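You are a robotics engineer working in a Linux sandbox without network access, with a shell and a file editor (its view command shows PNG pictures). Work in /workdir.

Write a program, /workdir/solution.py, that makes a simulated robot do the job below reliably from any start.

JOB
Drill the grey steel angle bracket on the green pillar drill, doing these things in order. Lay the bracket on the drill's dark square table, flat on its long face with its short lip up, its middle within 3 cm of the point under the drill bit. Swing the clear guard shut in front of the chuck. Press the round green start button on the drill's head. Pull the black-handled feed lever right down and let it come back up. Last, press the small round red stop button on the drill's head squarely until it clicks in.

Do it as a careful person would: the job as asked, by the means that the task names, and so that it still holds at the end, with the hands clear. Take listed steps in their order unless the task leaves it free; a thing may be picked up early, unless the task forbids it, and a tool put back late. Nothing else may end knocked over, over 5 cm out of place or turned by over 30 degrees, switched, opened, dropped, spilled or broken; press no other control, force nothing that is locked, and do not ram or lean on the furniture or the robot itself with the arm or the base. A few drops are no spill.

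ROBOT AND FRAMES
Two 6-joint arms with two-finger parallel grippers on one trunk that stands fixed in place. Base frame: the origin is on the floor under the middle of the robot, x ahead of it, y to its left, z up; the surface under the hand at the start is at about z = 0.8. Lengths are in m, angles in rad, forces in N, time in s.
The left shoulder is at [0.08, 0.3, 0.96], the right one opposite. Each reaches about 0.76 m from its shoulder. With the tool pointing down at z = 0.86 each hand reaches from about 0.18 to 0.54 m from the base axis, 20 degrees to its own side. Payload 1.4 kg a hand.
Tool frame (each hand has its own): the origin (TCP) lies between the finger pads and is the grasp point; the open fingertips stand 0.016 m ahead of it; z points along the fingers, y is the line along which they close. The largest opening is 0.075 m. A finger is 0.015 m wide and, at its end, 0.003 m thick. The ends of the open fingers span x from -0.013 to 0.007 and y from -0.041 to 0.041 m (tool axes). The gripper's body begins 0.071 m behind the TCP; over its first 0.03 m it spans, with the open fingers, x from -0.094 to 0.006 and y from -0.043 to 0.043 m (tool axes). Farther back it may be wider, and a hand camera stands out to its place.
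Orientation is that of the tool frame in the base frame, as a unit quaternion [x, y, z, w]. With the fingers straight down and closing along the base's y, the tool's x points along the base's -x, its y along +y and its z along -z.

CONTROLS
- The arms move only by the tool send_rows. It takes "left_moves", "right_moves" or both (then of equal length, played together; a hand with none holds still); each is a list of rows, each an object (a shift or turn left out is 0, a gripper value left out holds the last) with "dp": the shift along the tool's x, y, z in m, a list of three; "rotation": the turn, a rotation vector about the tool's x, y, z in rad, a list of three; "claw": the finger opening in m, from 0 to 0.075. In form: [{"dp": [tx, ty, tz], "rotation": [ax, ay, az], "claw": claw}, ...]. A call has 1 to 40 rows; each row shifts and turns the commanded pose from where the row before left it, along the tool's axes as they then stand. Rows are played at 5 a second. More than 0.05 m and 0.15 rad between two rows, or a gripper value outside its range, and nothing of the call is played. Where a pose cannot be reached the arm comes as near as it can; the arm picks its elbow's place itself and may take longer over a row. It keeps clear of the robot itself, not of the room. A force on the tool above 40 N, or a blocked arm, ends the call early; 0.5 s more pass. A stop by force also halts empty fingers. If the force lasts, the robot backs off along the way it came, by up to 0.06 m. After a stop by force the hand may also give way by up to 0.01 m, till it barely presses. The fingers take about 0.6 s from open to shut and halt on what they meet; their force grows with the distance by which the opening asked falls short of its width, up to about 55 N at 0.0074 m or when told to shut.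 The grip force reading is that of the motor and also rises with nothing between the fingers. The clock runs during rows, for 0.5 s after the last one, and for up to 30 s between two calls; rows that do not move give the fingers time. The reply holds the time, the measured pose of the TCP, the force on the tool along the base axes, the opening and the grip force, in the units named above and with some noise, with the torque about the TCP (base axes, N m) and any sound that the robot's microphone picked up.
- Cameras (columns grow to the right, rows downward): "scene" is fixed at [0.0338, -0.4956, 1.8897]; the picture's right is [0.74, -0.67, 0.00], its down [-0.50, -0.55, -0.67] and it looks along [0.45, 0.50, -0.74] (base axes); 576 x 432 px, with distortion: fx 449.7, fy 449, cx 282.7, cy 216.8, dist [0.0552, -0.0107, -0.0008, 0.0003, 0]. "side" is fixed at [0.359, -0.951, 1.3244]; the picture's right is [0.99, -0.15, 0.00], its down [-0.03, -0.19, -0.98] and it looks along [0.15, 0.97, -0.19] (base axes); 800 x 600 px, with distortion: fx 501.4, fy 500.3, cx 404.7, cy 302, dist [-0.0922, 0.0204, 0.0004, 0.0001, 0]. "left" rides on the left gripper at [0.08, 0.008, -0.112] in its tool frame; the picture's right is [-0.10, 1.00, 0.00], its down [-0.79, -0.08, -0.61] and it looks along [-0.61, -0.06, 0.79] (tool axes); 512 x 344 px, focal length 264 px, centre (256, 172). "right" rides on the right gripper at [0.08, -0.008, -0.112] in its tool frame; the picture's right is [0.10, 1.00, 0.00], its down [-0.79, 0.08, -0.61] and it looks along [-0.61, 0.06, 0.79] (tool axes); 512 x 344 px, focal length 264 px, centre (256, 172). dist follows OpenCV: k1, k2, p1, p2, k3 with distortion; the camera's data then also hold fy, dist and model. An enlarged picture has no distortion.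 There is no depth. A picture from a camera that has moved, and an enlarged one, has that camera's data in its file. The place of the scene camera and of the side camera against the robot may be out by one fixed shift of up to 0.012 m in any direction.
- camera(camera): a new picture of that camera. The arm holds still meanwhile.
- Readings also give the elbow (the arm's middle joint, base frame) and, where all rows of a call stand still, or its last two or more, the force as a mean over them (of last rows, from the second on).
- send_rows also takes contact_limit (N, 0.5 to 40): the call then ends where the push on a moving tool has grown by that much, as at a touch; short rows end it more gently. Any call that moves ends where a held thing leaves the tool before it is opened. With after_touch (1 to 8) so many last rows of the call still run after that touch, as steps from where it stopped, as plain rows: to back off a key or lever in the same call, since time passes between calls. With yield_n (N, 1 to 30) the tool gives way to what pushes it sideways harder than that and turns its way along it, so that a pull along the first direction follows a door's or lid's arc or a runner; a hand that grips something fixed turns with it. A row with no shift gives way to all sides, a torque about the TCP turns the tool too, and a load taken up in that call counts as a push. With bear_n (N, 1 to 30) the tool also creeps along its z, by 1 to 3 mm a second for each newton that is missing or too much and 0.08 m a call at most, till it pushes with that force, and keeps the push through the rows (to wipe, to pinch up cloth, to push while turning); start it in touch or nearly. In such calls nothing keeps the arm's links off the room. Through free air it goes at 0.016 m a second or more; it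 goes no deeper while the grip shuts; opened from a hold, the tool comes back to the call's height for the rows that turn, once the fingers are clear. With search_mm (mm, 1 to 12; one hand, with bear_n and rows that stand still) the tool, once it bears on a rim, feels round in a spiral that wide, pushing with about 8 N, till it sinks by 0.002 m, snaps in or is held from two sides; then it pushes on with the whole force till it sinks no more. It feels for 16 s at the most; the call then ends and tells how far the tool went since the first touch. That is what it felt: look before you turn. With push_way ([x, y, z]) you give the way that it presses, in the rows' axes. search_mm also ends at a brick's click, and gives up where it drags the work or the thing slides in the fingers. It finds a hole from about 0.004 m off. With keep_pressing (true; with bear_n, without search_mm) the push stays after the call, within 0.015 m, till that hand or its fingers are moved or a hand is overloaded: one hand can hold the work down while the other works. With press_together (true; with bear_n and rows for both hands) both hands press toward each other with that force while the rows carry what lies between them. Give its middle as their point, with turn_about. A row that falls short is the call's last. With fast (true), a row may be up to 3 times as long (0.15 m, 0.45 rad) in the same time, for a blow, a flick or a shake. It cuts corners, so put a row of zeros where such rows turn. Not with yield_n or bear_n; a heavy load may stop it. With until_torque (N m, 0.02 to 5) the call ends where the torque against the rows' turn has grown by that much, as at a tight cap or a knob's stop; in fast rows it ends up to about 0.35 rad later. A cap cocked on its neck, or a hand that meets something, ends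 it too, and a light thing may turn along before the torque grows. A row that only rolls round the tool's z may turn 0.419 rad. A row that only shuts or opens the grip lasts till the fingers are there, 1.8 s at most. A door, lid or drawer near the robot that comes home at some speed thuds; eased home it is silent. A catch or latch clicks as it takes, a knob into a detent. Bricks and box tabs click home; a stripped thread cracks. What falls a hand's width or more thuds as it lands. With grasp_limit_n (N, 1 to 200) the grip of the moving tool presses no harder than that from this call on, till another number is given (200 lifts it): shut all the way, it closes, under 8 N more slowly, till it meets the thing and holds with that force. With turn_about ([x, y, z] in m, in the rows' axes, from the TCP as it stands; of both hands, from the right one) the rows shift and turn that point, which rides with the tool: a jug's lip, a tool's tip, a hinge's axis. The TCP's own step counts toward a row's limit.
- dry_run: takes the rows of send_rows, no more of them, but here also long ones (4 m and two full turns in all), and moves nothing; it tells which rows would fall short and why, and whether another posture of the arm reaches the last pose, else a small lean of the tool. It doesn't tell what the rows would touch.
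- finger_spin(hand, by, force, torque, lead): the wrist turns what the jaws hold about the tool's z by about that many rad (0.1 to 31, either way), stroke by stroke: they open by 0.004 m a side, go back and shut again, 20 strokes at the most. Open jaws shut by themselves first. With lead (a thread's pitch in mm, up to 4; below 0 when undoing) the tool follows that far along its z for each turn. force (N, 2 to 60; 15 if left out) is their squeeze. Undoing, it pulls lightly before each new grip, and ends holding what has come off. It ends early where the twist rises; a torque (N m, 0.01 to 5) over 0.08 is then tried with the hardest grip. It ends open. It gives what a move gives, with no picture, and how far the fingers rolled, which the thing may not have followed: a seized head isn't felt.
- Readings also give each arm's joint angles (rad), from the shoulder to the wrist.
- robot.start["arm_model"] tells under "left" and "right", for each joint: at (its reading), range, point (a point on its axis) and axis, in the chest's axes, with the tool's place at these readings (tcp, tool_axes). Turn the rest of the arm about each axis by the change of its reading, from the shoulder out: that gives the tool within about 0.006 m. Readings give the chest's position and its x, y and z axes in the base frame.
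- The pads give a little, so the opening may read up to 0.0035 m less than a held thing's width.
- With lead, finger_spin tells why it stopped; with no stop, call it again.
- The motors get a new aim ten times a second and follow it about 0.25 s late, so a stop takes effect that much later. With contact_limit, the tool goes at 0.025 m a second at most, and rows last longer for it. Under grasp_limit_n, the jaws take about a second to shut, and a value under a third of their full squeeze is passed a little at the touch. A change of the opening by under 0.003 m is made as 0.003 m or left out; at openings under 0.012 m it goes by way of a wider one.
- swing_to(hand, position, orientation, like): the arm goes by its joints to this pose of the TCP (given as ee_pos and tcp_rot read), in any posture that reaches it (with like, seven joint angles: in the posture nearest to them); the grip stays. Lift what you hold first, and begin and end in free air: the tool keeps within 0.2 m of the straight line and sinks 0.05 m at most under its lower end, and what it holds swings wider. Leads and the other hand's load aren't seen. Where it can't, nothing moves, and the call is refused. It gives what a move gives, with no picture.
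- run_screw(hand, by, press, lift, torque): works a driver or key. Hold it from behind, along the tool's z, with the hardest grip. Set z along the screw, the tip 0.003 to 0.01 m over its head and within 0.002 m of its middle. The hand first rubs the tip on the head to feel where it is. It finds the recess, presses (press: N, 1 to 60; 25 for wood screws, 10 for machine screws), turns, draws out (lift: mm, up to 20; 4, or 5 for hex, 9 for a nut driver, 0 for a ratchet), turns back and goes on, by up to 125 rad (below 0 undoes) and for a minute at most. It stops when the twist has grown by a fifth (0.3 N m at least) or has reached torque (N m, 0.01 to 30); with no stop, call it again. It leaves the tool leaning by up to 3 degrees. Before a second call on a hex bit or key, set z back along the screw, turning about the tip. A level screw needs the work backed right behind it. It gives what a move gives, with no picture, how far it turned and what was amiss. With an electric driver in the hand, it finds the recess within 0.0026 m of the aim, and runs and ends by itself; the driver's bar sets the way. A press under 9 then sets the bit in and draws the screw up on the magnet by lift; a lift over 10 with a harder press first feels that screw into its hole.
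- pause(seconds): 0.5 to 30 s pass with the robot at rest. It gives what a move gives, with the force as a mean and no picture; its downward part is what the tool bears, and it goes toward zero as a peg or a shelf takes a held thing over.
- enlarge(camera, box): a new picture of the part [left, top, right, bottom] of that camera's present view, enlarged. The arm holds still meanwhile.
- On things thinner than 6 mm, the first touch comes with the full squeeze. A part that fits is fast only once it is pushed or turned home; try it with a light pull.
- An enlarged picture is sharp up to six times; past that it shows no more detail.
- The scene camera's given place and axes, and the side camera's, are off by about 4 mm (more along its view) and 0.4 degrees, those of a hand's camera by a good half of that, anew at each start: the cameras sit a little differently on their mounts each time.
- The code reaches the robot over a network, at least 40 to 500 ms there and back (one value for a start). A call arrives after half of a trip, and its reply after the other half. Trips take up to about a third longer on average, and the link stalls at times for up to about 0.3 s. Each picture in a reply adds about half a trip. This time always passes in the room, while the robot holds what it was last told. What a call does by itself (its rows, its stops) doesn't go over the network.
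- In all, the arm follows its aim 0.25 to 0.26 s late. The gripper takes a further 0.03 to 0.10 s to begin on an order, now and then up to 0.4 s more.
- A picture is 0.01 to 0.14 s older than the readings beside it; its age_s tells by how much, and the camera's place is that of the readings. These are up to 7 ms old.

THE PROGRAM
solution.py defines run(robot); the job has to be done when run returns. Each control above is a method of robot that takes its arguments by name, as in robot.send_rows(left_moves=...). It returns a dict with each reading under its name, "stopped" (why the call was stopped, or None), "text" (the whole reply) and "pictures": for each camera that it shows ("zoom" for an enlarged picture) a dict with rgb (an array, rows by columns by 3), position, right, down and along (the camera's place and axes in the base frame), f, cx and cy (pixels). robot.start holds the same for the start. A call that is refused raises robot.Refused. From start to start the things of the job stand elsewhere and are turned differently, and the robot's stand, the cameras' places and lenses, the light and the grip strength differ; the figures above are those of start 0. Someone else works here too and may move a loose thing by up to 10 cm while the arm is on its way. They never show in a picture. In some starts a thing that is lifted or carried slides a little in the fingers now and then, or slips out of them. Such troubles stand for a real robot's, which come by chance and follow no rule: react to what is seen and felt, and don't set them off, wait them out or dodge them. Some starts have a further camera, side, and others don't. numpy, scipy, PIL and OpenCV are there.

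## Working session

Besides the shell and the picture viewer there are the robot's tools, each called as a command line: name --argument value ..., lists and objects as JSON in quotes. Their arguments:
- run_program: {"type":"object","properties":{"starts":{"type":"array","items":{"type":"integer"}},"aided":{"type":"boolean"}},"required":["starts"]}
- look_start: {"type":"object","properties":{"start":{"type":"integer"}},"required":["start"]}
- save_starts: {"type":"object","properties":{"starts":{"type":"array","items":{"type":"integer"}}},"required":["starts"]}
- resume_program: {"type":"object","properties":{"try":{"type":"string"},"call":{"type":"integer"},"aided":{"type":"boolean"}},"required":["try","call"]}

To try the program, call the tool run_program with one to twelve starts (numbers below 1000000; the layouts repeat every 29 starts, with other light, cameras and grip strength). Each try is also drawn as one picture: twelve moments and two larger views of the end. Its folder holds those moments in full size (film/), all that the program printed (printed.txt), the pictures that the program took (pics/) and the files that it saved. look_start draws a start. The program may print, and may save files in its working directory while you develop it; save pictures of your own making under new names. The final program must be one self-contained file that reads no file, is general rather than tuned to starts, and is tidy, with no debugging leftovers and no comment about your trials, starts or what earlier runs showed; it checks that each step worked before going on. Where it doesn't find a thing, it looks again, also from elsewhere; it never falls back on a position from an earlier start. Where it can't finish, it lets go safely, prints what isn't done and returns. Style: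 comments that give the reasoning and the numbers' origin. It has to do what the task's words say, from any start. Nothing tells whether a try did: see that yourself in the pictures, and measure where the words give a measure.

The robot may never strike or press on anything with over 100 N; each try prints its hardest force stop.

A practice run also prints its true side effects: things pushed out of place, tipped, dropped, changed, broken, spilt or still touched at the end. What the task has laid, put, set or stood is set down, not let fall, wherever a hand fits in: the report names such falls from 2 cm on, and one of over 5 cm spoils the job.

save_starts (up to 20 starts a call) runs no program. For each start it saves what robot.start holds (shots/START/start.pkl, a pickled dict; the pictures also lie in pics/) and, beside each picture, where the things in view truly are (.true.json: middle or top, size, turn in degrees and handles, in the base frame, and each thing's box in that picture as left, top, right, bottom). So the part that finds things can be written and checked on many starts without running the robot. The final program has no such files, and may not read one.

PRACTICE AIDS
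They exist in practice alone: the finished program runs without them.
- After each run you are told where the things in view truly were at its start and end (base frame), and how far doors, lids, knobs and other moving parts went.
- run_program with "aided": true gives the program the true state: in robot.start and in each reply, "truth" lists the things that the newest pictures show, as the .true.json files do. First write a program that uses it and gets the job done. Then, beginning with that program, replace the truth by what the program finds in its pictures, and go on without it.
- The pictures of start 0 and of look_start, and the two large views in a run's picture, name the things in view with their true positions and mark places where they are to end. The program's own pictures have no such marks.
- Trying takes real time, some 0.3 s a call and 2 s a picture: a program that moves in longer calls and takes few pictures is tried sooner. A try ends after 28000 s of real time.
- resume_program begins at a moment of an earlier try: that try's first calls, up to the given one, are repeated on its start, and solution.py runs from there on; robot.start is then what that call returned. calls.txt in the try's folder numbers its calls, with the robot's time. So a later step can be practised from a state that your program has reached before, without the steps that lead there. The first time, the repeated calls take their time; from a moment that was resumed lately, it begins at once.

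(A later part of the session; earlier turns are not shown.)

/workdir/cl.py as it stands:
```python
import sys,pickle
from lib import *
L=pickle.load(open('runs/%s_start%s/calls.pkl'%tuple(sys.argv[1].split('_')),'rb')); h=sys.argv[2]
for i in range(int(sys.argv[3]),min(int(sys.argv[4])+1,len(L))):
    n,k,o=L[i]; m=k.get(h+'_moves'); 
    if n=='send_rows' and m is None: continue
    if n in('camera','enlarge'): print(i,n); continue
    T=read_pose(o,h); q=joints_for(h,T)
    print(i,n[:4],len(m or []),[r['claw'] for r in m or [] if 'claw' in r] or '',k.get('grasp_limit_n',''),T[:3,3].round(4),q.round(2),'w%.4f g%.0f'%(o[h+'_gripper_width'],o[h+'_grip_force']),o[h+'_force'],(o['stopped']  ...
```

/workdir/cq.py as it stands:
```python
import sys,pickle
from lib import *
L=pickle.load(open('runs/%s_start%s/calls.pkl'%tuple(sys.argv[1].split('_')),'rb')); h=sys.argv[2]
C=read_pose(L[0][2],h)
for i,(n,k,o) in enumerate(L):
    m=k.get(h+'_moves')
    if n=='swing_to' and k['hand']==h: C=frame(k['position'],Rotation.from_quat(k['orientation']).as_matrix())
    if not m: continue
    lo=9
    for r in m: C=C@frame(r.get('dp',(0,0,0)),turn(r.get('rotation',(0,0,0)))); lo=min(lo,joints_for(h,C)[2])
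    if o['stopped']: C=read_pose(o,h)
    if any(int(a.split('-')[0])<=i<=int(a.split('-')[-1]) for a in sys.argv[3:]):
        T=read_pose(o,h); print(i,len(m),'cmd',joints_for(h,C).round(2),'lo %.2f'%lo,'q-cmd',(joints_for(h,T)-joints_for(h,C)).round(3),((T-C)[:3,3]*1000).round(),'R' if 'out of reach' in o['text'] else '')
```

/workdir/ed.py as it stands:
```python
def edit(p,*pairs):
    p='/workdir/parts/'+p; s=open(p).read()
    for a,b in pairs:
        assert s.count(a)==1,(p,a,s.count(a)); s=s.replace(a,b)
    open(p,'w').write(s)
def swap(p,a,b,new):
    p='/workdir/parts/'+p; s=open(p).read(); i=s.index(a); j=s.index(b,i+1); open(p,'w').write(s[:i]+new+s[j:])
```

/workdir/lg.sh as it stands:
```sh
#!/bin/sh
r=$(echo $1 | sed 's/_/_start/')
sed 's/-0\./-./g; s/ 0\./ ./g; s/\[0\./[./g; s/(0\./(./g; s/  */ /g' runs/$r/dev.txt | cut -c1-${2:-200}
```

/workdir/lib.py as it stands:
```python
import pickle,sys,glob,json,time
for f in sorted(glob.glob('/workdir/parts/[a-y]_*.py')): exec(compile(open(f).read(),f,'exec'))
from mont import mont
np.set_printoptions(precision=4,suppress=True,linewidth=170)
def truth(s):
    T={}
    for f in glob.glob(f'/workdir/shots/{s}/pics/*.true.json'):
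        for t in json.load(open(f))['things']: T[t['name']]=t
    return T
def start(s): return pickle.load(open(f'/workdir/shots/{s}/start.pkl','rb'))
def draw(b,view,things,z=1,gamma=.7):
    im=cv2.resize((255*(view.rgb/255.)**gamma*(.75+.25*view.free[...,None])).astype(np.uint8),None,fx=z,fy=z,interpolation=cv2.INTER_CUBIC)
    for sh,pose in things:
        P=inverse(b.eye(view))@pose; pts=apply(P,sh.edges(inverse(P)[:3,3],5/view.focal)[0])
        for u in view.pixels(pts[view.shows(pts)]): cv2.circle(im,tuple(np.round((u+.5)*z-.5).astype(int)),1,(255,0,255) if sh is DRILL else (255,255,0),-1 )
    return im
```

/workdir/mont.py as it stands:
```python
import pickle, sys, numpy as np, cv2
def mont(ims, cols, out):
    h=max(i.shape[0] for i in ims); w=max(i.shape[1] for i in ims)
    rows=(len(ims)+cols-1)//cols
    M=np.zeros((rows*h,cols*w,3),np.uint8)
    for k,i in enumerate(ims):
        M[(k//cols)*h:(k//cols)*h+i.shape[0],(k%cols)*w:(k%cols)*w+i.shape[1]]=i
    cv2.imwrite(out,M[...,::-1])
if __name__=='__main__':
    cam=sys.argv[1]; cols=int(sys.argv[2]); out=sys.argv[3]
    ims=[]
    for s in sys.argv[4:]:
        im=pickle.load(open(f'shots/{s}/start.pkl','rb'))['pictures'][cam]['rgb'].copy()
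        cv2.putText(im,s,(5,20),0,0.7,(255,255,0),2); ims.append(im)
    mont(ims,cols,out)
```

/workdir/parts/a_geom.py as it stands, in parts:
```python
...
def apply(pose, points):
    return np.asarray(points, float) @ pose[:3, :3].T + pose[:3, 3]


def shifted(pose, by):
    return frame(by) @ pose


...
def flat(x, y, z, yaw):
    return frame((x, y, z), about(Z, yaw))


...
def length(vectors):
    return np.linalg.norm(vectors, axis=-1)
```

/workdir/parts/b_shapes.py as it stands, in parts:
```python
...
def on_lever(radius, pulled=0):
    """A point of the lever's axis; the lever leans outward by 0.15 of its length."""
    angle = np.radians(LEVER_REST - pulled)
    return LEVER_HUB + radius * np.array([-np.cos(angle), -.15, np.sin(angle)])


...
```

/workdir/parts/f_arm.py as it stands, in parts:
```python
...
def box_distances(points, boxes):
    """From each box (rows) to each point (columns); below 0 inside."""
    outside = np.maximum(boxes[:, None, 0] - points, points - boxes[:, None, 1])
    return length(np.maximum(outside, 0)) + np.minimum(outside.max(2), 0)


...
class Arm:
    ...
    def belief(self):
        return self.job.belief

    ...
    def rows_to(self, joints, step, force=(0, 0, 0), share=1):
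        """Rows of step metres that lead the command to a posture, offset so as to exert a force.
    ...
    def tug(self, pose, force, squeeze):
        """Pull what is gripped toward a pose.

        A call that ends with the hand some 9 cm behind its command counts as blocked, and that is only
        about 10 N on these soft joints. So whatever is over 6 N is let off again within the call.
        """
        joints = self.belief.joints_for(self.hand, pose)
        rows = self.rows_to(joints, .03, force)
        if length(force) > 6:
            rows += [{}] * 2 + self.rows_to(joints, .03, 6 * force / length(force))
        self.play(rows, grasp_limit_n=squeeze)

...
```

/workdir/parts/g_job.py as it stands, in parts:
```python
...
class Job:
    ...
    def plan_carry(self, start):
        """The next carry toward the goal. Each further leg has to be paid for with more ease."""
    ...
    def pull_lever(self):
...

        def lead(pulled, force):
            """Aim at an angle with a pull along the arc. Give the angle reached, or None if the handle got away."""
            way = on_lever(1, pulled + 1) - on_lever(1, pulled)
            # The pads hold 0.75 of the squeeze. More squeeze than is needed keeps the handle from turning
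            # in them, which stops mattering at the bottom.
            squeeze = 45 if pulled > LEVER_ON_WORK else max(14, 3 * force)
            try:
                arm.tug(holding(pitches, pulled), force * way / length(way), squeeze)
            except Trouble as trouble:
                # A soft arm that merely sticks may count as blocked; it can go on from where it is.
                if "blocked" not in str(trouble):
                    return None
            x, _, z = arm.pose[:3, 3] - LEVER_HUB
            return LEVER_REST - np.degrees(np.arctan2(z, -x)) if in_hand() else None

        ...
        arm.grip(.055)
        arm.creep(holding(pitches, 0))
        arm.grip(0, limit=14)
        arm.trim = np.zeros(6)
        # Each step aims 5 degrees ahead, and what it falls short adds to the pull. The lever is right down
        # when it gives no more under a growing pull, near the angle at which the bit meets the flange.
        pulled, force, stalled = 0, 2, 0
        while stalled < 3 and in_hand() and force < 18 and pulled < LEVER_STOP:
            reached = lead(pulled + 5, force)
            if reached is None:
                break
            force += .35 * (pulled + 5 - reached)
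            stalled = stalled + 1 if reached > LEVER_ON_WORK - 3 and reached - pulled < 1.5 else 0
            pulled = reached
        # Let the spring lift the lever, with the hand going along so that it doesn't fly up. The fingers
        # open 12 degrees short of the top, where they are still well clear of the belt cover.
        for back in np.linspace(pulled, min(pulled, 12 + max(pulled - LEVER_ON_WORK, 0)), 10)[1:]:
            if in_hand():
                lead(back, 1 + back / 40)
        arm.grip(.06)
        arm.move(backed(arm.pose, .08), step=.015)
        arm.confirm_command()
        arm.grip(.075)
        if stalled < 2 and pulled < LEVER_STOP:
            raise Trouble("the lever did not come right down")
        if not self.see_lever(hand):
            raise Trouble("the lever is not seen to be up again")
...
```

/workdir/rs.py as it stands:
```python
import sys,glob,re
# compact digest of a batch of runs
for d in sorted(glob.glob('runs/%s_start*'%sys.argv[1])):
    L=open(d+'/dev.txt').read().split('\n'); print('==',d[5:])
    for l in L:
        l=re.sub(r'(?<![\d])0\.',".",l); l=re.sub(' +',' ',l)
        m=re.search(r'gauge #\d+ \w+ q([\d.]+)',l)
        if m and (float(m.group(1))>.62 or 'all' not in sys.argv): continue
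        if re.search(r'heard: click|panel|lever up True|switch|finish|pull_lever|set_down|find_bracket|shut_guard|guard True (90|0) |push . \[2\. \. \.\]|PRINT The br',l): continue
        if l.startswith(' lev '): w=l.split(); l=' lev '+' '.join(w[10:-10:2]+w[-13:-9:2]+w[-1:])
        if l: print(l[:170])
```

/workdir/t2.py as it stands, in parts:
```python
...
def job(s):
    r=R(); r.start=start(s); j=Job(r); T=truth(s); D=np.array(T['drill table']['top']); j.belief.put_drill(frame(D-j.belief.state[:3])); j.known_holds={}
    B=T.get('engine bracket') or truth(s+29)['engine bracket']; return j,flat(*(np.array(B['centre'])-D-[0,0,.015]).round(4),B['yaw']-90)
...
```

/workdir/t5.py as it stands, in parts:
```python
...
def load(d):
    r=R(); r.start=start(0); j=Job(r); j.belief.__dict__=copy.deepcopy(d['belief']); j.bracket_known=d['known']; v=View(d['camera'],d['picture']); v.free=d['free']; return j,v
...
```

```bash
cd /workdir && python3 rs.py 028; grep -h "    lev" runs/028*/dev.txt | cut -c100-
```

```text
== 028_start0
 spot True [.98, .98, .98] (.049 -.305 -.120 y0) true (.049 -.306 -.120 y0 t0)
 spot True [1.0, .78] (.046 -.311 -.119 y0) true (.049 -.306 -.120 y0 t0)
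#11 t28 carry ('right', 0, 50) (-.058 -.035 .000 y20)
 place [.98] (.046 -.311 -.119 y1) true (.049 -.306 -.120 y0 t0)
 grip [.95] (-.100 -.044 .064 y21) [ 2. -3.9 20.9] moved [ .6 -3.4 .8] [ 2. . -8.] true (-.101 -.042 .063 y20 t5)
 creep r #35 [-3.2 -1.4 -5.2] [-. .2 -.1] trim [-.2 2.5 -3.1 2.9 .5 .2]
 creep r #39 [1.9 1.4 5.6] [-.3 -1.4 .3] trim [-. 4.4 -3.7 4.6 .2 .3]
 spot True [.91, .75] (-.057 -.032 .001 y19) true (-.056 -.032 .000 y19 t0)
#48 t85 carry ('left', 0, 74) (-.008 .000 .000 y0)
 place [.96] (-.057 -.032 .001 y19) true (-.056 -.032 .000 y19 t0)
 spot True [1.0, .91] (-.007 -.001 .000 y-0) true (-.007 -.001 .000 y0 t0)
 creep l #84 [-.5 -.8 -3.8] [ .2 .1 -.5] trim [-.2 -.3 -.2 .1 .1 -.2]
 spot True [1.0, .89] (-.007 -.001 .000 y-0) true (-.007 -.001 .000 y0 t0)
 lev 44/43:4 51/50:5 58/57:5 64/63:7 72/71:8 81/80:8 82/80:10 81/80:8 82/80:10 16/12:1
calls 188 t 303.9 cpu 18
== 028_start11
 spot True [.95, .95, .95] (-.028 -.209 -.120 y-0) true (-.029 -.208 -.120 y0 t0)
 spot True [1.0, .83] (-.030 -.208 -.120 y-0) true (-.029 -.208 -.120 y0 t0)
#11 t28 carry ('right', 0, 50) (-.068 -.035 .000 y20)
 place [.98] (-.030 -.208 -.120 y-0) true (-.029 -.208 -.120 y0 t0)
 grip [.99] (-.102 -.050 .074 y20) [ .6 -1.8 19.7] moved [ . .1 -. ] [1. . 1.] true (-.102 -.050 .073 y19 t2)
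 creep r #35 [3. 1.5 1. ] [-.1 -1. .1] trim [-.2 .7 .6 3.9 .7 . ]
 spot True [.9, .74] (-.070 -.033 .001 y20) true (-.069 -.033 .000 y20 t0)
#44 t80 carry ('left', 0, 74) (-.008 .000 .000 y0)
 place [.95] (-.070 -.033 .001 y20) true (-.069 -.033 .000 y20 t0)
 creep l #55 [ 3.2 -2.4 -.5] [ .5 -.5 -.7] trim [ .1 .2 .3 .4 -.2 .3]
 spot True [1.0, .88] (-.008 -.000 .000 y-0) true (-.008 .000 .000 y-1 t0)
 spot True [1.0, .93] (-.008 -.000 .000 y-0) true (-.008 .000 .000 y-1 t0)
 lev 43/42:4 52/50:5 58/55:6 64/62:7 72/70:8 80/78:8 77/74:8 82/80:9 33/28:2
 ! 156 ['stopped in row 1 (right hand): the held thing left the tool; the commanded pose is now the measured one']
calls 180 t 293.9 cpu 18
== 028_start14
 spot False [.7, .69, .69] (.000 .000 .000 y0) true (-.124 -.243 -.120 y0 t0)
 spot True [.97, .97, .97] (-.124 -.243 -.120 y-0) true (-.124 -.243 -.120 y0 t0)
 spot True [.98, .78] (-.121 -.242 -.119 y-0) true (-.124 -.243 -.120 y0 t0)
#12 t32 carry ('right', 0, 50) (-.068 -.035 .000 y20)
 place [.97] (-.122 -.242 -.119 y-0) true (-.124 -.243 -.120 y0 t0)
 grip [.97] (-.104 -.050 .073 y20) [ .4 -1.5 19.7] moved [-.1 -. .3] [3. . 2.] true (-.105 -.049 .072 y19 t2)
 creep r #36 [3.4 2. 5.4] [-.1 -1.2 . ] trim [-.1 1.5 1.6 2.8 .5 .5]
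 spot True [.9, .76] (-.069 -.032 .001 y20) true (-.068 -.031 .000 y20 t0)
#45 t85 carry ('left', 0, 74) (-.008 .000 .000 y0)
 place [.97] (-.069 -.032 .001 y20) true (-.068 -.031 .000 y20 t0)
 spot True [1.0, .89] (-.010 -.001 .001 y0) true (-.009 -.001 .000 y0 t0)
 spot True [1.0, .91] (-.010 -.002 .000 y1) true (-.009 -.001 .000 y0 t0)
 lev 16/16:3 25/25:4 64/63:7
 ! 144 ['stopped in row 4 (right hand): the arm was blocked (hand on something outside); the commanded pose is now the ']
 lev 70/69:11
 ! 146 ['stopped in row 6 (right hand): the arm was blocked (hand on something outside); the commanded pose is now the ']
 ! 147 ['stopped in row 9 (right hand): the arm was blocked (hand on something outside); the commanded pose is now the ']
 ! 148 ['stopped in row 10 (right hand): the arm was blocked (hand on something outside); the commanded pose is now the']
 lev lev 82/80:13 39/33:2
 ! 160 ['stopped in row 1 (right hand): the held thing left the tool; the commanded pose is now the measured one']
calls 185 t 316.7 cpu 23
== 028_start9
 spot True [.91, .91, .91] (-.096 -.228 -.120 y-0) true (-.096 -.227 -.120 y0 t0)
 spot True [.99, .81] (-.101 -.231 -.119 y-0) true (-.096 -.227 -.120 y0 t0)
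#11 t30 carry ('right', 0, 50) (-.058 -.035 .000 y20)
 place [.99] (-.100 -.230 -.119 y-0) true (-.096 -.227 -.120 y0 t0)
 creep r #23 [ 2.5 -.2 3.4] [ .1 -.5 .2] trim [-.1 -.4 .1 1.3 .4 .2]
 grip [.97] (-.096 -.047 .074 y20) [ 1.1 -2.1 19.5] moved [ .2 -.2 . ] [. . 1.] true (-.093 -.047 .074 y20 t2)
 spot True [.96, .81] (-.056 -.033 .000 y20) true (-.055 -.032 .000 y20 t0)
#38 t66 carry ('right', 0, 74) (-.008 .000 .000 y0)
 place [.96] (-.056 -.033 .000 y20) true (-.055 -.032 .000 y20 t0)
 creep r #48 [ 4.4 1.7 -.5] [-.1 -1. -.2] trim [-.3 .6 -.6 -.4 .5 -.4]
 spot True [1.0, .95] (-.008 -.001 .000 y0) true (-.008 .000 .000 y0 t0)
 guard True 88 true 90.0
 spot True [1.0, .89] (-.008 -.000 .000 y1) true (-.008 .000 .000 y0 t0)
 lev 39/38:5 47/46:6 57/56:7 65/64:7 75/75:7 81/80:7 79/79:7 81/80:9 16/11:1
calls 174 t 274.3 cpu 19
 56/55:5 58/57:5 61/60:6 64/63:7 68/67:7 72/71:8 77/76:8 81/80:8 82/80:9 82/80:10 82/80:12 72/71:3 64/62:3 59/56:2 52/50:2 46/44:2 39/37:2 32/29:2 24/20:2 16/12:1
 55/53:5 58/55:6 61/59:6 64/62:7 68/66:8 72/70:8 77/74:8 80/78:8 82/80:9 83/80:10 83/80:12 83/80:13 72/70:3 65/62:3 60/56:3 54/50:2 47/43:2 40/35:2 33/28:2
 53/53:6 56/56:6 60/60:7 64/63:7

2
 52/51:6 57/56:7 60/60:7 65/64:7 70/69:7 75/75:7 79/79:7 81/80:7 81/80:9 81/80:10 72/71:3 64/62:3 56/53:2 49/46:2 44/40:2 38/34:2 31/26:2 23/18:2 16/11:1
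```

```bash
cd /workdir && grep -A8 "    lev " runs/028_start14/dev.txt | cut -c1-400 | grep lev; python3 cl.py 028_14 right 139 152;  python3 cq.py 028_14 right 139-152; sed -n 140,152p runs/028_start14/calls.txt | tr '\n' ';'
```

```text
    lev 4/4:2 8/8:2 12/12:3 16/16:3 21/21:3 25/25:4 29/29:4 33/33:4 37/37:5 41/41:5 45/45:5 49/49:6 53/53:6 56/56:6 60/60:7 64/63:7
    lev 70/69:11
    lev 80/78:13 82/80:13 82/80:14 83/80:15 83/80:17 75/74:3 68/66:3 62/60:2 55/51:2 46/42:2 39/33:2
   lever up True -0.0
139 send 1  16.527175650778645 [ 0.5586 -0.0969  1.2019] [ 0.48  0.14  1.9  -0.8  -0.26 -0.15] w0.0304 g20 [5.4, 2.8, 7.3] 
140 send 1  17.31340463390456 [ 0.5598 -0.0982  1.1893] [ 0.47  0.15  1.93 -0.85 -0.26 -0.15] w0.0304 g20 [5.2, 2.8, 8.1] 
141 send 4  18.214309106066867 [ 0.561  -0.0981  1.1803] [ 0.47  0.17  1.96 -0.9  -0.26 -0.15] w0.0304 g19 [3.8, 1.9, 8.1] 
142 send 4  20.33497008440774 [ 0.5631 -0.098   1.1692] [ 0.47  0.19  1.98 -0.95 -0.26 -0.15] w0.0301 g19 [0.9, 2.7, 7.6] 
143 send 4  21.694899063816646 [ 0.5654 -0.098   1.158 ] [ 0.47  0.22  2.   -1.   -0.26 -0.14] w0.0301 g18 [3.2, 2.6, 8.0] 
144 send 4  23.019611394526084 [ 0.5635 -0.0974  1.171 ] [ 0.47  0.24  2.01 -1.12 -0.26 -0.13] w0.0304 g22 [-1.1, 1.2, 0.8] stopped in row 4 (right hand): the arm was blocked (hand on 
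145 send 9  32.77023988650115 [ 0.5706 -0.0986  1.1388] [ 0.47  0.23  2.   -0.93 -0.26 -0.15] w0.0301 g31 [5.6, 3.9, 6.9] 
146 send 6  26.689820339339906 [ 0.5712 -0.0972  1.1448] [ 0.47  0.29  2.02 -1.15 -0.26 -0.13] w0.0301 g27 [-4.8, -0.3, -2.0] stopped in row 6 (right hand): the arm was blocked (hand on 
147 send 9  33.84060635512293 [ 0.5738 -0.0975  1.1373] [ 0.46  0.29  2.02 -1.12 -0.26 -0.14] w0.0301 g32 [-3.8, -0.2, 0.1] stopped in row 9 (right hand): the arm was blocked (hand on 
148 send 10  36.34553680920986 [ 0.5779 -0.0976  1.1286] [ 0.46  0.32  2.02 -1.14 -0.24 -0.14] w0.0301 g32 [-3.5, 0.1, -0.8] stopped in row 10 (right hand): the arm was blocked (hand on
149 send 11  38.280942660864106 [ 0.5847 -0.0986  1.1136] [ 0.45  0.35  2.01 -1.12 -0.24 -0.15] w0.0301 g32 [-2.5, 3.1, 5.6] 
150 send 8  45 [ 0.589  -0.0983  1.1077] [ 0.44  0.38  2.01 -1.18 -0.23 -0.16] w0.0301 g42 [-8.1, 2.3, 5.3] 
151 send 8  45 [ 0.5897 -0.0982  1.1067] [ 0.44  0.4   2.01 -1.22 -0.22 -0.15] w0.0301 g42 [-13.3, 0.3, 5.3] 
152 send 10  45 [ 0.5899 -0.0981  1.1064] [ 0.44  0.4   2.01 -1.23 -0.22 -0.15] w0.0301 g42 [-13.2, -0.5, 4.8] 
139 1 cmd [ 0.48  0.16  1.94 -0.66 -0.29 -0.12] lo 1.94 q-cmd [-0.    -0.027 -0.043 -0.137  0.029 -0.028] [-5.  1. 68.] 
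140 1 cmd [ 0.48  0.18  1.98 -0.71 -0.29 -0.12] lo 1.98 q-cmd [-0.001 -0.032 -0.047 -0.135  0.029 -0.026] [-4.  1. 71.] 
141 4 cmd [ 0.47  0.21  2.01 -0.77 -0.29 -0.12] lo 2.01 q-cmd [ 0.003 -0.038 -0.052 -0.14   0.025 -0.029] [-5.  2. 77.] 
142 4 cmd [ 0.47  0.23  2.03 -0.8  -0.28 -0.12] lo 2.03 q-cmd [ 0.005 -0.035 -0.047 -0.145  0.021 -0.027] [-5.  3. 75.] 
143 4 cmd [ 0.46  0.25  2.04 -0.85 -0.28 -0.12] lo 2.04 q-cmd [ 0.008 -0.035 -0.042 -0.151  0.016 -0.018] [-5.  4. 74.] 
144 4 cmd [ 0.47  0.24  2.01 -1.12 -0.26 -0.13] lo 2.05 q-cmd [0. 0. 0. 0. 0. 0.] [0. 0. 0.] 
145 9 cmd [ 0.46  0.25  2.04 -0.85 -0.28 -0.12] lo 2.02 q-cmd [ 0.002 -0.021 -0.046 -0.087  0.018 -0.028] [ 0.  3. 53.] 
146 6 cmd [ 0.47  0.29  2.02 -1.15 -0.26 -0.13] lo 2.06 q-cmd [0. 0. 0. 0. 0. 0.] [0. 0. 0.] 
147 9 cmd [ 0.46  0.29  2.02 -1.12 -0.26 -0.14] lo 2.03 q-cmd [0. 0. 0. 0. 0. 0.] [0. 0. 0.] 
148 10 cmd [ 0.46  0.32  2.02 -1.14 -0.24 -0.14] lo 2.03 q-cmd [0. 0. 0. 0. 0. 0.] [0. 0. 0.] 
149 11 cmd [ 0.44  0.39  2.05 -1.02 -0.26 -0.12] lo 2.03 q-cmd [ 0.008 -0.04  -0.037 -0.103  0.027 -0.034] [-4.  7. 63.] 
150 8 cmd [ 0.43  0.44  2.03 -1.07 -0.25 -0.11] lo 2.03 q-cmd [ 0.014 -0.057 -0.02  -0.116  0.028 -0.044] [-9.  8. 68.] 
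151 8 cmd [ 0.42  0.47  2.02 -1.08 -0.25 -0.11] lo 2.02 q-cmd [ 0.018 -0.064 -0.006 -0.138  0.027 -0.04 ] [-13.   8.  71.] 
152 10 cmd [ 0.42  0.47  2.02 -1.09 -0.25 -0.11] lo 2.02 q-cmd [ 0.019 -0.065 -0.004 -0.142  0.026 -0.039] [-13.   9.  72.] 
140 239.2 s send_rows;141 240.7 s send_rows;142 242.1 s send_rows;143 243.5 s send_rows;144 245.4 s send_rows;145 247.9 s send_rows;146 250.2 s send_rows;147 253.1 s send_rows;148 256.2 s send_rows;149 259.0 s send_rows;150 261.2 s send_rows;151 263.5 s send_rows;152 266.1 s send_rows;
```

```bash
cd /workdir && cat > t7.py <<'EOF'
from lib import *
for f in sorted(glob.glob('runs/%s*/calls.pkl'%sys.argv[1])):
    L=pickle.load(open(f,'rb')); o_=[]; p0=None
    for i,(n,k,o) in enumerate(L):
        if 'grasp_limit_n' in k and k['grasp_limit_n']!=200 and 'right_moves' in k:
            p=np.array(o['right_ee_pos'])
            if p0 is None: p0=p; hub=p-(on_lever(.177)-LEVER_HUB)
            x,y,z=p-hub; o_.append('%.0f:%.0f,%.1f'%(LEVER_REST-np.degrees(np.arctan2(z,-x)),1e3*np.hypot(x,z),1e3*o['right_gripper_width']))
    print(f[5:-10],' '.join(o_[:-10:3]),'|',' '.join(o_[-10:]))
EOF
python3 t7.py 028
```

```text
028_start0 0:177,29.2 13:178,29.2 25:177,29.6 38:177,30.0 50:176,30.3 60:175,30.3 71:175,30.0 80:175,29.6 | 81:175,29.6 71:175,30.0 63:175,30.3 58:176,30.3 51:176,30.3 45:176,30.3 38:176,30.0 31:175,30.0 23:176,29.6 15:175,29.6
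028_start11 0:177,29.1 12:178,29.5 26:177,29.8 38:177,30.1 50:177,30.4 60:177,30.1 71:177,30.1 81:177,29.8 | 81:177,29.8 81:177,29.8 71:176,30.1 64:176,30.4 58:176,30.4 53:176,30.4 46:175,30.1 39:175,29.8 32:174,29.1 26:172,13.0
028_start14 0:177,29.1 12:178,29.5 25:177,29.5 37:177,30.1 49:177,30.4 60:176,30.1 70:178,30.1 74:176,30.1 | 82:177,30.1 82:177,30.1 82:177,30.1 75:177,30.1 68:176,30.4 62:176,30.4 54:175,30.4 46:173,30.1 39:172,29.5 38:163,6.5
028_start9 0:177,29.3 12:177,29.4 24:178,29.6 36:178,29.9 48:178,29.9 61:180,29.9 76:181,29.9 82:181,29.8 | 82:181,29.7 73:179,30.0 65:178,30.0 57:177,30.1 50:175,30.1 44:175,30.0 39:174,29.9 31:172,29.6 23:171,29.3 16:169,29.5
```

```bash
cd /workdir && python3 - <<'EOF'
from ed import *
edit('f_arm.py',('''        about 10 N on these soft joints. So whatever is over 6 N is let off again within the call.''','''        about 10 N on these soft joints. So whatever is over 5 N is let off again within the call.'''),
('''        if length(force) > 6:
            rows += [{}] * 2 + self.rows_to(joints, .03, 6 * force / length(force))''','''        if length(force) > 5:
            rows += [{}] * 2 + self.rows_to(joints, .03, 5 * force / length(force)) + [{}]'''))
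edit('g_job.py',('def lead(pulled, force):','def lead(pulled, force, squeeze):'),
('''            # The pads hold 0.75 of the squeeze. More squeeze than is needed keeps the handle from turning
            # in them, which stops mattering at the bottom.
            squeeze = 45 if pulled > LEVER_ON_WORK else max(14, 3 * force)
''',''),
('''            reached = lead(pulled + 5, force)
''','''            # The pads hold 0.75 of the squeeze. More squeeze than is needed keeps the handle from turning
            # in them, which stops mattering at the bottom.
            reached = lead(pulled + 5, force, 45 if pulled + 5 > LEVER_ON_WORK else max(14, 3 * force))
'''),
('''                lead(back, 1 + back / 40)''','''                lead(back, back / 60, 26)'''))
EOF
```

```text
(no output)
```

run_program --starts '[15,16,18,26]' --aided true

```text
start 15: the program ran to its end; ended at 380 s after 236 calls; force stops 0; side effects: none; picture: runs/029_start15/film.png
truly, at the start (base frame, m): engine bracket middle [0.664, -0.177, 0.815], turned 90.0 degrees; drill table top [0.7, 0.0, 0.92], turned -90.0 degrees; chuck guard middle [0.683, 0.117, 1.076], turned to 90.0 degrees (shut 0.0, open 100.0); pillar drill start button middle [0.626, 0.028, 1.25], slid to -0.0 (shut 0.0, open 0.004); drill feed lever middle [0.641, -0.089, 1.305], turned to -0.0 degrees (shut 0.0, open 100.0); pillar drill stop button middle [0.626, -0.028, 1.25], slid to -0.0 (shut 0.0, open 0.004); hand tools drawer middle [0.653, -0.2, 0.659], slid to 0.0 (shut 0.0, open 0.359); wire wheel start button middle [0.631, -0.61, 0.86], slid to -0.0 (shut 0.0, open 0.004); pressed parts bin middle [0.72, 0.57, 0.84], turned -90.0 degrees; wire wheel stop button middle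 [0.631, -0.665, 0.86], slid to -0.0 (shut 0.0, open 0.004)
truly, at the end (base frame, m): engine bracket middle [0.695, 0.0, 0.935], turned 91.0 degrees; drill table top [0.7, 0.0, 0.92], turned -90.0 degrees; chuck guard middle [0.664, 0.014, 1.076], turned to 0.0 degrees (shut 0.0, open 100.0); pillar drill start button middle [0.626, 0.028, 1.25], slid to -0.0 (shut 0.0, open 0.004); drill feed lever middle [0.641, -0.089, 1.305], turned to -0.0 degrees (shut 0.0, open 100.0); pillar drill stop button middle [0.626, -0.028, 1.25], slid to -0.0 (shut 0.0, open 0.004); wire wheel start button middle [0.631, -0.61, 0.86], slid to -0.0 (shut 0.0, open 0.004)
truly, parts that move: chuck guard turns from 0 (shut) to 100 (open) degrees: 90 at the start, 0 to 90 on the way, 0 at the end; pillar drill start button slides from 0 (shut) to 4 (open) mm: -0 at the start, -0 to 3.5 on the way, -0 at the end; drill feed lever turns from 0 (shut) to 100 (open) degrees: -0 at the start, -0 to 80.1 on the way, -0 at the end; pillar drill stop button slides from 0 (shut) to 4 (open) mm: -0 at the start, -0 to 3.6 on the way, -0 at the end; hand tools drawer slides from 0 (shut) to 359 (open) mm: 0 at the start, 0 to 0 on the way, 0 at the end; wire wheel start button slides from 0 (shut) to 4 (open) mm: -0 at the start, -0 to -0 on the way, -0 at the end; wire wheel stop button slides from 0 (shut) to 4 (open) mm: -0 at the start, -0 to -0 on the way, -0 at the end; drill chuck turns from 0 (shut) to 360 (open) degrees: 0 at the start, 0 to 312763 on the way, 312763 at the end
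The bracket is drilled and the drill is stopped.
calls 237 t 379.5 cpu 25

start 16: the program ran to its end; ended at 333 s after 196 calls; force stops 0; side effects: none; picture: runs/029_start16/film.png
truly, at the start (base frame, m): engine bracket middle [0.651, -0.257, 0.815], turned 90.0 degrees; drill table top [0.7, 0.0, 0.92], turned -90.0 degrees; chuck guard middle [0.683, 0.117, 1.076], turned to 90.0 degrees (shut 0.0, open 100.0); pillar drill start button middle [0.626, 0.028, 1.25], slid to -0.0 (shut 0.0, open 0.004); drill feed lever middle [0.641, -0.089, 1.305], turned to -0.0 degrees (shut 0.0, open 100.0); pillar drill stop button middle [0.626, -0.028, 1.25], slid to -0.0 (shut 0.0, open 0.004); hand tools drawer middle [0.653, -0.2, 0.659], slid to 0.0 (shut 0.0, open 0.359); pressed parts bin middle [0.72, 0.57, 0.84], turned -90.0 degrees
truly, at the end (base frame, m): engine bracket middle [0.692, -0.001, 0.935], turned 90.0 degrees; drill table top [0.7, 0.0, 0.92], turned -90.0 degrees; chuck guard middle [0.664, 0.014, 1.076], turned to -0.0 degrees (shut 0.0, open 100.0); pillar drill start button middle [0.626, 0.028, 1.25], slid to -0.0 (shut 0.0, open 0.004); drill feed lever middle [0.641, -0.089, 1.305], turned to -0.0 degrees (shut 0.0, open 100.0); pillar drill stop button middle [0.626, -0.028, 1.25], slid to -0.0 (shut 0.0, open 0.004)
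truly, parts that move: chuck guard turns from 0 (shut) to 100 (open) degrees: 90 at the start, -0 to 90 on the way, -0 at the end; pillar drill start button slides from 0 (shut) to 4 (open) mm: -0 at the start, -0 to 3.7 on the way, -0 at the end; drill feed lever turns from 0 (shut) to 100 (open) degrees: -0 at the start, -0 to 80.1 on the way, -0 at the end; pillar drill stop button slides from 0 (shut) to 4 (open) mm: -0 at the start, -0 to 4 on the way, -0 at the end; hand tools drawer slides from 0 (shut) to 359 (open) mm: 0 at the start, 0 to 0 on the way, 0 at the end; drill chuck turns from 0 (shut) to 360 (open) degrees: 0 at the start, 0 to 311605 on the way, 311605 at the end; drill quill slides from 0 (shut) to 80 (open) mm: -0 at the start, -0 to 64.1 on the way, -0 at the end
Trying again: the bracket seems to have been moved
The bracket is drilled and the drill is stopped.
calls 197 t 333.1 cpu 21

start 18: the program ran to its end; ended at 305 s after 182 calls; force stops 0; side effects: none; picture: runs/029_start18/film.png
truly, at the start (base frame, m): engine bracket middle [0.609, -0.273, 0.815], turned 90.0 degrees; drill table top [0.7, 0.0, 0.92], turned -90.0 degrees; chuck guard middle [0.683, 0.117, 1.076], turned to 90.0 degrees (shut 0.0, open 100.0); pillar drill start button middle [0.626, 0.028, 1.25], slid to -0.0 (shut 0.0, open 0.004); drill feed lever middle [0.641, -0.089, 1.305], turned to -0.0 degrees (shut 0.0, open 100.0); pillar drill stop button middle [0.626, -0.028, 1.25], slid to -0.0 (shut 0.0, open 0.004); hand tools drawer middle [0.653, -0.2, 0.659], slid to 0.0 (shut 0.0, open 0.359); pressed parts bin middle [0.72, 0.57, 0.84], turned -90.0 degrees
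truly, at the end (base frame, m): engine bracket middle [0.694, -0.003, 0.935], turned 90.0 degrees; drill table top [0.7, 0.0, 0.92], turned -90.0 degrees; chuck guard middle [0.664, 0.014, 1.076], turned to -0.0 degrees (shut 0.0, open 100.0); pillar drill start button middle [0.626, 0.028, 1.25], slid to -0.0 (shut 0.0, open 0.004); drill feed lever middle [0.641, -0.089, 1.305], turned to -0.0 degrees (shut 0.0, open 100.0); pillar drill stop button middle [0.626, -0.028, 1.25], slid to -0.0 (shut 0.0, open 0.004); wire wheel start button middle [0.631, -0.61, 0.86], slid to -0.0 (shut 0.0, open 0.004)
truly, parts that move: chuck guard turns from 0 (shut) to 100 (open) degrees: 90 at the start, -0 to 90 on the way, -0 at the end; pillar drill start button slides from 0 (shut) to 4 (open) mm: -0 at the start, -0 to 3.5 on the way, -0 at the end; drill feed lever turns from 0 (shut) to 100 (open) degrees: -0 at the start, -0 to 80.1 on the way, -0 at the end; pillar drill stop button slides from 0 (shut) to 4 (open) mm: -0 at the start, -0 to 3.5 on the way, -0 at the end; hand tools drawer slides from 0 (shut) to 359 (open) mm: 0 at the start, 0 to 0 on the way, 0 at the end; drill chuck turns from 0 (shut) to 360 (open) degrees: 0 at the start, 0 to 326227 on the way, 326227 at the end; drill quill slides from 0 (shut) to 80 (open) mm: -0 at the start, -0 to 64.1 on the way, -0 at the end; wire wheel start button slides from 0 (shut) to 4 (open) mm: -0 at the start, -0 to -0 on the way, -0 at the end
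The bracket is drilled and the drill is stopped.
calls 183 t 305.2 cpu 19

start 26: the program ran to its end; ended at 351 s after 171 calls; force stops 0; side effects: none; picture: runs/029_start26/film.png
truly, at the start (base frame, m): engine bracket middle [0.561, -0.136, 0.815], turned 90.0 degrees; drill table top [0.65, 0.05, 0.92], turned -90.0 degrees; chuck guard middle [0.633, 0.167, 1.076], turned to 90.0 degrees (shut 0.0, open 100.0); pillar drill start button middle [0.576, 0.078, 1.25], slid to -0.0 (shut 0.0, open 0.004); drill feed lever middle [0.591, -0.039, 1.305], turned to -0.0 degrees (shut 0.0, open 100.0); pillar drill stop button middle [0.576, 0.022, 1.25], slid to -0.0 (shut 0.0, open 0.004); wire wheel start button middle [0.581, -0.56, 0.86], slid to -0.0 (shut 0.0, open 0.004); hand tools drawer middle [0.603, -0.15, 0.659], slid to 0.0 (shut 0.0, open 0.359); drill chuck middle [0.65, 0.05, 1.069], turned to 0.0 degrees (shut 0.0, open 360.0); pressed parts bin middle [0.67, 0.62, 0.84], turned -90.0 degrees; drill quill middle [0.65, 0.05, 1.143], slid to -0.0 (shut 0.0, open 0.08)
truly, at the end (base frame, m): engine bracket middle [0.644, 0.053, 0.935], turned 90.0 degrees; drill table top [0.65, 0.05, 0.92], turned -90.0 degrees; chuck guard middle [0.614, 0.064, 1.076], turned to 0.0 degrees (shut 0.0, open 100.0); pillar drill start button middle [0.576, 0.078, 1.25], slid to -0.0 (shut 0.0, open 0.004); drill feed lever middle [0.591, -0.039, 1.305], turned to -0.0 degrees (shut 0.0, open 100.0); pillar drill stop button middle [0.576, 0.022, 1.25], slid to -0.0 (shut 0.0, open 0.004); wire wheel start button middle [0.581, -0.56, 0.86], slid to -0.0 (shut 0.0, open 0.004); wire wheel stop button middle [0.581, -0.615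, 0.86], slid to -0.0 (shut 0.0, open 0.004)
truly, parts that move: chuck guard turns from 0 (shut) to 100 (open) degrees: 90 at the start, 0 to 90 on the way, 0 at the end; pillar drill start button slides from 0 (shut) to 4 (open) mm: -0 at the start, -0 to 3.9 on the way, -0 at the end; drill feed lever turns from 0 (shut) to 100 (open) degrees: -0 at the start, -0 to 80.1 on the way, -0 at the end; pillar drill stop button slides from 0 (shut) to 4 (open) mm: -0 at the start, -0 to 3.8 on the way, -0 at the end; wire wheel start button slides from 0 (shut) to 4 (open) mm: -0 at the start, -0 to -0 on the way, -0 at the end; hand tools drawer slides from 0 (shut) to 359 (open) mm: 0 at the start, 0 to 0 on the way, 0 at the end; drill chuck turns from 0 (shut) to 360 (open) degrees: 0 at the start, 0 to 414609 on the way, 414609 at the end; drill quill slides from 0 (shut) to 80 (open) mm: -0 at the start, -0 to 64.1 on the way, -0 at the end
The bracket is drilled and the drill is stopped.
calls 172 t 350.5 cpu 18
```

```bash
cd /workdir && python3 rs.py 029 | grep -v "spot True\|place\|creep"; grep -h "    lev" runs/029*/dev.txt | cut -c100-
```

```text
== 029_start15
#11 t28 push right at [.034 .021] 2cm to (-.052 -.178 -.120 y9) p44 r0
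 lag 0,1,0 7,-1,0 5,-2,0 3,-2,0
#31 t57 push right at [-.034 .008] 2cm to (-.032 -.170 -.120 y15) p44 r0
 lag -7,-1,-2 -18,-2,-2 -4,0,-1 -2,0,0
#51 t84 push right at [.034 .021] 7cm to (-.086 -.195 -.120 y44) p36 r45
 lag 2,1,-1 6,0,-1 5,1,-1 3,1,-1 1,1,-2 0,1,-2 0,2,-2 -2,3,-2 -2,3,-2
#76 t120 push right at [.034 .008] 7cm to (-.161 -.226 -.120 y31) p44 r0
 lag -2,0,2 6,5,2 5,4,2 3,2,1 4,2,1 2,0,1 2,0,1 2,0,1 2,0,1
#101 t154 carry ('right', 0, 74) (-.008 .000 .000 y0)
 grip [1.0] (-.060 .002 .052 y1) [ 1. -5.9 .6] moved [ .2 -4.1 .5] [ 3. . -4.] true (-.056 .003 .051 y0 t6)
 guard True 88 true 90.0
 lev 39/38:6 47/46:6 56/54:7 65/64:7 76/76:7 81/80:7 80/79:7 81/80:9 15/12:0
calls 237 t 379.5 cpu 25
== 029_start16
#11 t27 carry ('right', 0, 50) (-.068 -.035 .000 y20)
 grip [.96] (-.105 -.046 .077 y21) [ .7 -1.5 20.5] moved [-.1 .3 .2] [1. . 1.] true (-.104 -.046 .075 y20 t2)
#49 t84 carry ('left', 0, 74) (-.008 .000 .000 y0)
PRINT Trying again: the bracket seems to have been moved
#51 t88 recover 
#59 t116 carry ('left', 0, 74) (-.008 .000 .000 y0)
 lev 41/40:5 49/49:5 55/54:7 63/63:7 71/70:8 78/78:9 80/80:11 80/80:10 80/80:12 14/11:0
calls 197 t 333.1 cpu 21
== 029_start18
#13 t30 carry ('right', 0, 50) (-.068 -.035 .000 y20)
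 grip [.98] (-.108 -.049 .073 y21) [ 1. -1.4 20.6] moved [.1 .1 .4] [2. . .] true (-.107 -.049 .072 y20 t2)
#45 t82 carry ('left', 0, 74) (-.008 .000 .000 y0)
 lev 41/41:5 50/50:5 57/56:6 64/63:7 71/71:8 79/78:9 81/80:10 81/80:9 81/80:12 15/12:0
calls 183 t 305.2 cpu 19
== 029_start26
#11 t31 push right at [.034 .021] 7cm to (-.143 -.203 -.120 y32) p44 r0
 lag -2,-1,2 9,-1,3 6,0,2 5,1,2 4,1,2 1,2,2 2,2,2 1,2,1 1,2,1
#36 t74 carry ('right', 0, 74) (-.008 .000 .000 y0)
 grip [1.0] (-.059 .003 .057 y1) [ 1.6 -2.4 .8] moved [-. -.6 .3] [ 2. -. 1.] true (-.055 .003 .057 y0 t3)
 lev 40/39:5 50/49:5 57/55:6 66/65:7 76/75:7 81/80:7 80/79:7 81/80:9 15/11:0
calls 172 t 350.5 cpu 18
 51/50:6 56/54:7 59/58:7 65/64:7 71/70:7 76/76:7 80/79:7 81/80:7 81/80:9 82/80:10 74/74:1 64/63:1 56/54:1 50/48:1 42/40:1 38/35:1 31/28:0 23/20:0 15/12:0
 52/52:6 55/54:7 59/59:7 63/63:7 67/67:8 71/70:8 75/74:9 78/78:9 80/80:10 80/80:11 80/80:12 80/80:14 70/70:1 62/61:1 56/55:1 51/49:1 44/42:1 37/35:1 30/28:0 22/20:0 14/11:0
 53/53:6 57/56:6 60/60:7 64/63:7 67/66:8 71/71:8 75/74:9 79/78:9 81/80:9 81/80:10 81/80:12 81/80:14 69/69:1 62/61:1 57/56:1 51/50:1 44/42:1 37/35:1 31/28:0 23/20:0 15/12:0
 53/52:6 57/55:6 61/60:7 66/65:7 71/70:7 76/75:7 80/79:7 81/80:7 81/80:9 81/80:10 70/69:1 62/60:1 55/53:1 50/48:1 43/41:1 37/35:1 31/28:0 23/20:0 15/11:0
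```

```bash
cd /workdir && ./lg.sh 029_16 150 | sed -n 12,34p; ./lg.sh 021_12 150 | grep -i "spot\|place\|PRINT\|carry\|push" | head -12
```

```text
#36 t61 set_down 
 gauge #47 left q0.97 [-.4 .3 .8] [-. 2. .]
 gauge #49 left q0.87 [.1 .1 .2] [ 2. -2. -.]
 spot True [.94, .75] (-.070 -.033 .001 y20) true (-.068 -.034 .000 y20 t0)
#49 t84 carry ('left', 0, 74) (-.008 .000 .000 y0)
PRINT Trying again: the bracket seems to have been moved
#51 t88 recover 
#53 t91 find_bracket 
 gauge #56 right q0.95 [ . -.4 -.1] [-3. . -2.]
 spot True [1.0, 1.0, 1.0] (-.013 -.019 .000 y18) true (-.013 -.020 .000 y18 t0)
 gauge #59 left q0.67 [-.1 .1 . ] [-. 1. -1.]
 spot True [.9, .75] (-.016 -.019 .001 y18) true (-.013 -.020 .000 y18 t0)
#59 t116 carry ('left', 0, 74) (-.008 .000 .000 y0)
 place [.95] (-.014 -.020 .000 y18) true (-.013 -.020 .000 y18 t0)
 creep l #71 [ 1.8 -.2 -2.7] [ .1 -.1 -.5] trim [ .2 1.1 -1.1 1.1 -.3 -.2]
#75 t139 set_down 
 creep l #79 [-.4 .4 4.2] [ .2 -.4 -.1] trim [-. 1.7 -.8 2.1 .1 .7]
#83 t150 find_bracket 
 gauge #86 right q0.90 [.1 .2 . ] [. 1. .]
 spot True [1.0, .93] (-.008 -.001 .000 y0) true (-.008 -.001 .000 y0 t0)
#86 t162 shut_guard 
 gauge #90 left q0.85 [ .3 -.3 .3] [-2. -. -1.]
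 guard True 90 true 90.0
 spot True [.84, .84, .84] (-.058 -.171 -.120 y0) true (-.058 -.172 -.120 y0 t0)
 spot True [1.0, .8] (-.059 -.173 -.119 y-0) true (-.058 -.172 -.120 y0 t0)
#11 t31 push right at [-.035 -.033] 2cm to (-.048 -.172 -.120 y15) p44 r0
 spot True [.96, .84] (-.060 -.172 -.120 y0) true (-.058 -.172 -.120 y0 t0)
 spot True [.99, .99, .99] (-.094 -.201 -.119 y18) true (-.094 -.201 -.120 y18 t0)
 spot True [1.0, .85] (-.095 -.202 -.119 y17) true (-.094 -.201 -.120 y18 t0)
#32 t63 push right at [.035 .008] 6cm to (-.151 -.219 -.120 y18) p44 r0
 spot True [.98, .66] (-.094 -.201 -.120 y17) true (-.094 -.201 -.120 y18 t0)
 spot True [.99, .84] (-.153 -.220 -.120 y18) true (-.151 -.220 -.120 y18 t0)
 spot True [1.0, .85] (-.156 -.222 -.120 y17) true (-.151 -.220 -.120 y18 t0)
#56 t99 carry ('right', 0, 74) (-.008 .000 .000 y0)
 spot True [.94, .94, .94] (-.204 -.225 -.120 y-7) true (-.151 -.220 -.120 y18 t0)
```

```bash
cd /workdir && cat > t8.py <<'EOF'
from t2 import *
def tab(s):
    j,B=job(s); out=[]
    for yaw in (-25,0,20,45):
        rows=[]
        for x in (.0,-.025,-.05,-.075,-.09):
            r=''
            for y in (.085,.06,.03,0,-.03,-.06,-.085):
                j.known_holds={}; e,w,t=j.plan_carry(flat(x,y,0,yaw)); r+=('.' if not w else (w[0][0].upper() if e>.5 else w[0][0]) if any(t is g for g in GOALS) else '2')
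            rows.append(r)
        out.append(rows)
    return '%s %s\n'%(s,j.belief.state[:2].round(2))+'\n'.join('   '.join(o[k] for o in out) for k in range(5))
if __name__=='__main__':
    import multiprocessing as mp
    seen={}
    for s in range(29): seen.setdefault(tuple(truth(s)['drill table']['top']),[]).append(s)
    print(seen)
    for o in mp.Pool().map(tab,[v[0] for v in seen.values()]): print(o)
EOF
OMP_NUM_THREADS=1 python3 t8.py
```

```text
{(0.65, 0.05, 0.92): [0, 3, 4, 5, 9, 22, 26], (0.7, 0.0, 0.92): [1, 2, 11, 12, 14, 15, 16, 18, 19, 21, 23], (0.65, -0.05, 0.92): [6, 7, 13, 20], (0.65, 0.0, 0.92): [8, 10, 24, 27], (0.7, 0.05, 0.92): [17, 25], (0.6, 0.2, 0.92): [28]}
0 [0.65 0.05]
.......   ...LLLL   ..LLLLL   LLRRRRR
....LLL   ..rLLLL   .LLLLLL   LLLRRRR
...LLLL   LLLLLLL   LLLLLLL   LLLRRRR
Ll.LLLL   LLLLLLL   LLLLLLL   LLLRRRR
LLLLLLL   LLLLLLL   LLLLLLL   LLLRRRR
1 [0.7 0. ]
.......   ...LLLR   ..LLRRR   RRRRRRR
....LLL   ..rLLLL   .LLLLLR   RRRRRRR
...LLLL   LLLLLLL   LLLLLLL   RRRRRRR
Ll.LLLL   LLLLLLL   LLLLLLL   LRRRRRR
LLLLLLL   LLLLLLL   LLLLLLL   LRRRRRR
6 [ 0.65 -0.05]
.......   ..rRLLR   ..RRRRR   RRRRRRR
....LLR   ..rRRRR   .RRRRRR   RRRRRRR
...RRRR   RRRRRRR   RRRRRRR   RRRRRRR
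Lr.RRRR   RRRRRRR   RRRRRRR   RRRRRRR
LLRRRRR   RRRRRRR   RRRRRRR   RRRRRRR
8 [0.65 0.  ]
.......   ..rRRLR   ..RRRRR   RRRRRRR
....LLL   ..rRRRR   .LRRRRR   RRRRRRR
...LRRR   LLLRRRR   RRRRRRR   RRRRRRR
Ll.LRRR   RRRRRRR   RRRRRRR   RRRRRRR
LLLRRRR   RRRRRRR   RRRRRRR   RRRRRRR
17 [0.7  0.05]
.......   ...LLLL   ..LLLLL   LL22222
....LLL   ...LLLL   .LLLLLL   LLL2222
...LLLL   LLLLLLL   LLLLLLL   LLL2222
Ll.LLLL   LLLLLLL   LLLLLLL   LLL2222
LLLLLLL   LLLLLLL   LLLLLLL   LLL2222
28 [0.6 0.2]
.......   ...LLLL   ..LLLLL   LLLLLLL
....LLL   ...LLLL   .LLLLLL   LLLLLLL
...LLLL   LLLLLLL   LLLLLLL   LLLLLLL
Ll.LLLL   LLLLLLL   LLLLLLL   LLLLLLL
LLLLLLL   LLLLLLL   LLLLLLL   LLLLLLL
```

```bash
cd /workdir && cat > t9.py <<'EOF'
from t2 import *
if __name__=='__main__':
    import multiprocessing as mp
    rng=np.random.default_rng(int(sys.argv[1])); A=[]
    rim=[(x,y,0) for x in(-.025,0,.025) for y in(-.045,0,.045)]
    for s in range(28):
        j,B=job(s); n=0
        while n<3:
            a=rng.uniform(0,6.283); r=rng.uniform(.04,.1); d=(r*np.cos(a),r*np.sin(a),rng.uniform(-25,25))
            C=shifted(B,(d[0],d[1],0))@flat(0,0,0,d[2])
            if box_distances(apply(C,rim)[:,:2],np.array([FOOT[:2]])[:,:,:2]).min()>.01 and C[0,3]>-.21: A.append((s,d)); n+=1
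    R=mp.Pool().map(sim,A); bad=[r for r in R if 'FAIL' in r[2] or 'STUCK' in r[2]]
    print(len(R),'bad',len(bad),'pushes',np.bincount([r[1] for r in R]),'max t %.0f'%max(r[3] for r in R))
    for s,n,o,t in bad: print(s,truth(s)['drill table']['top'][:2],o[:200],'%.0fs'%t)
EOF
OMP_NUM_THREADS=1 python3 t9.py 0
```

```text
84 bad 3 pushes [74  8  2] max t 6
3 [0.65, 0.05] (.185 -.209 6) FAIL 0s
3 [0.65, 0.05] (.186 -.215 -24) FAIL 0s
22 [0.65, 0.05] (.147 -.205 4) FAIL 6s
```

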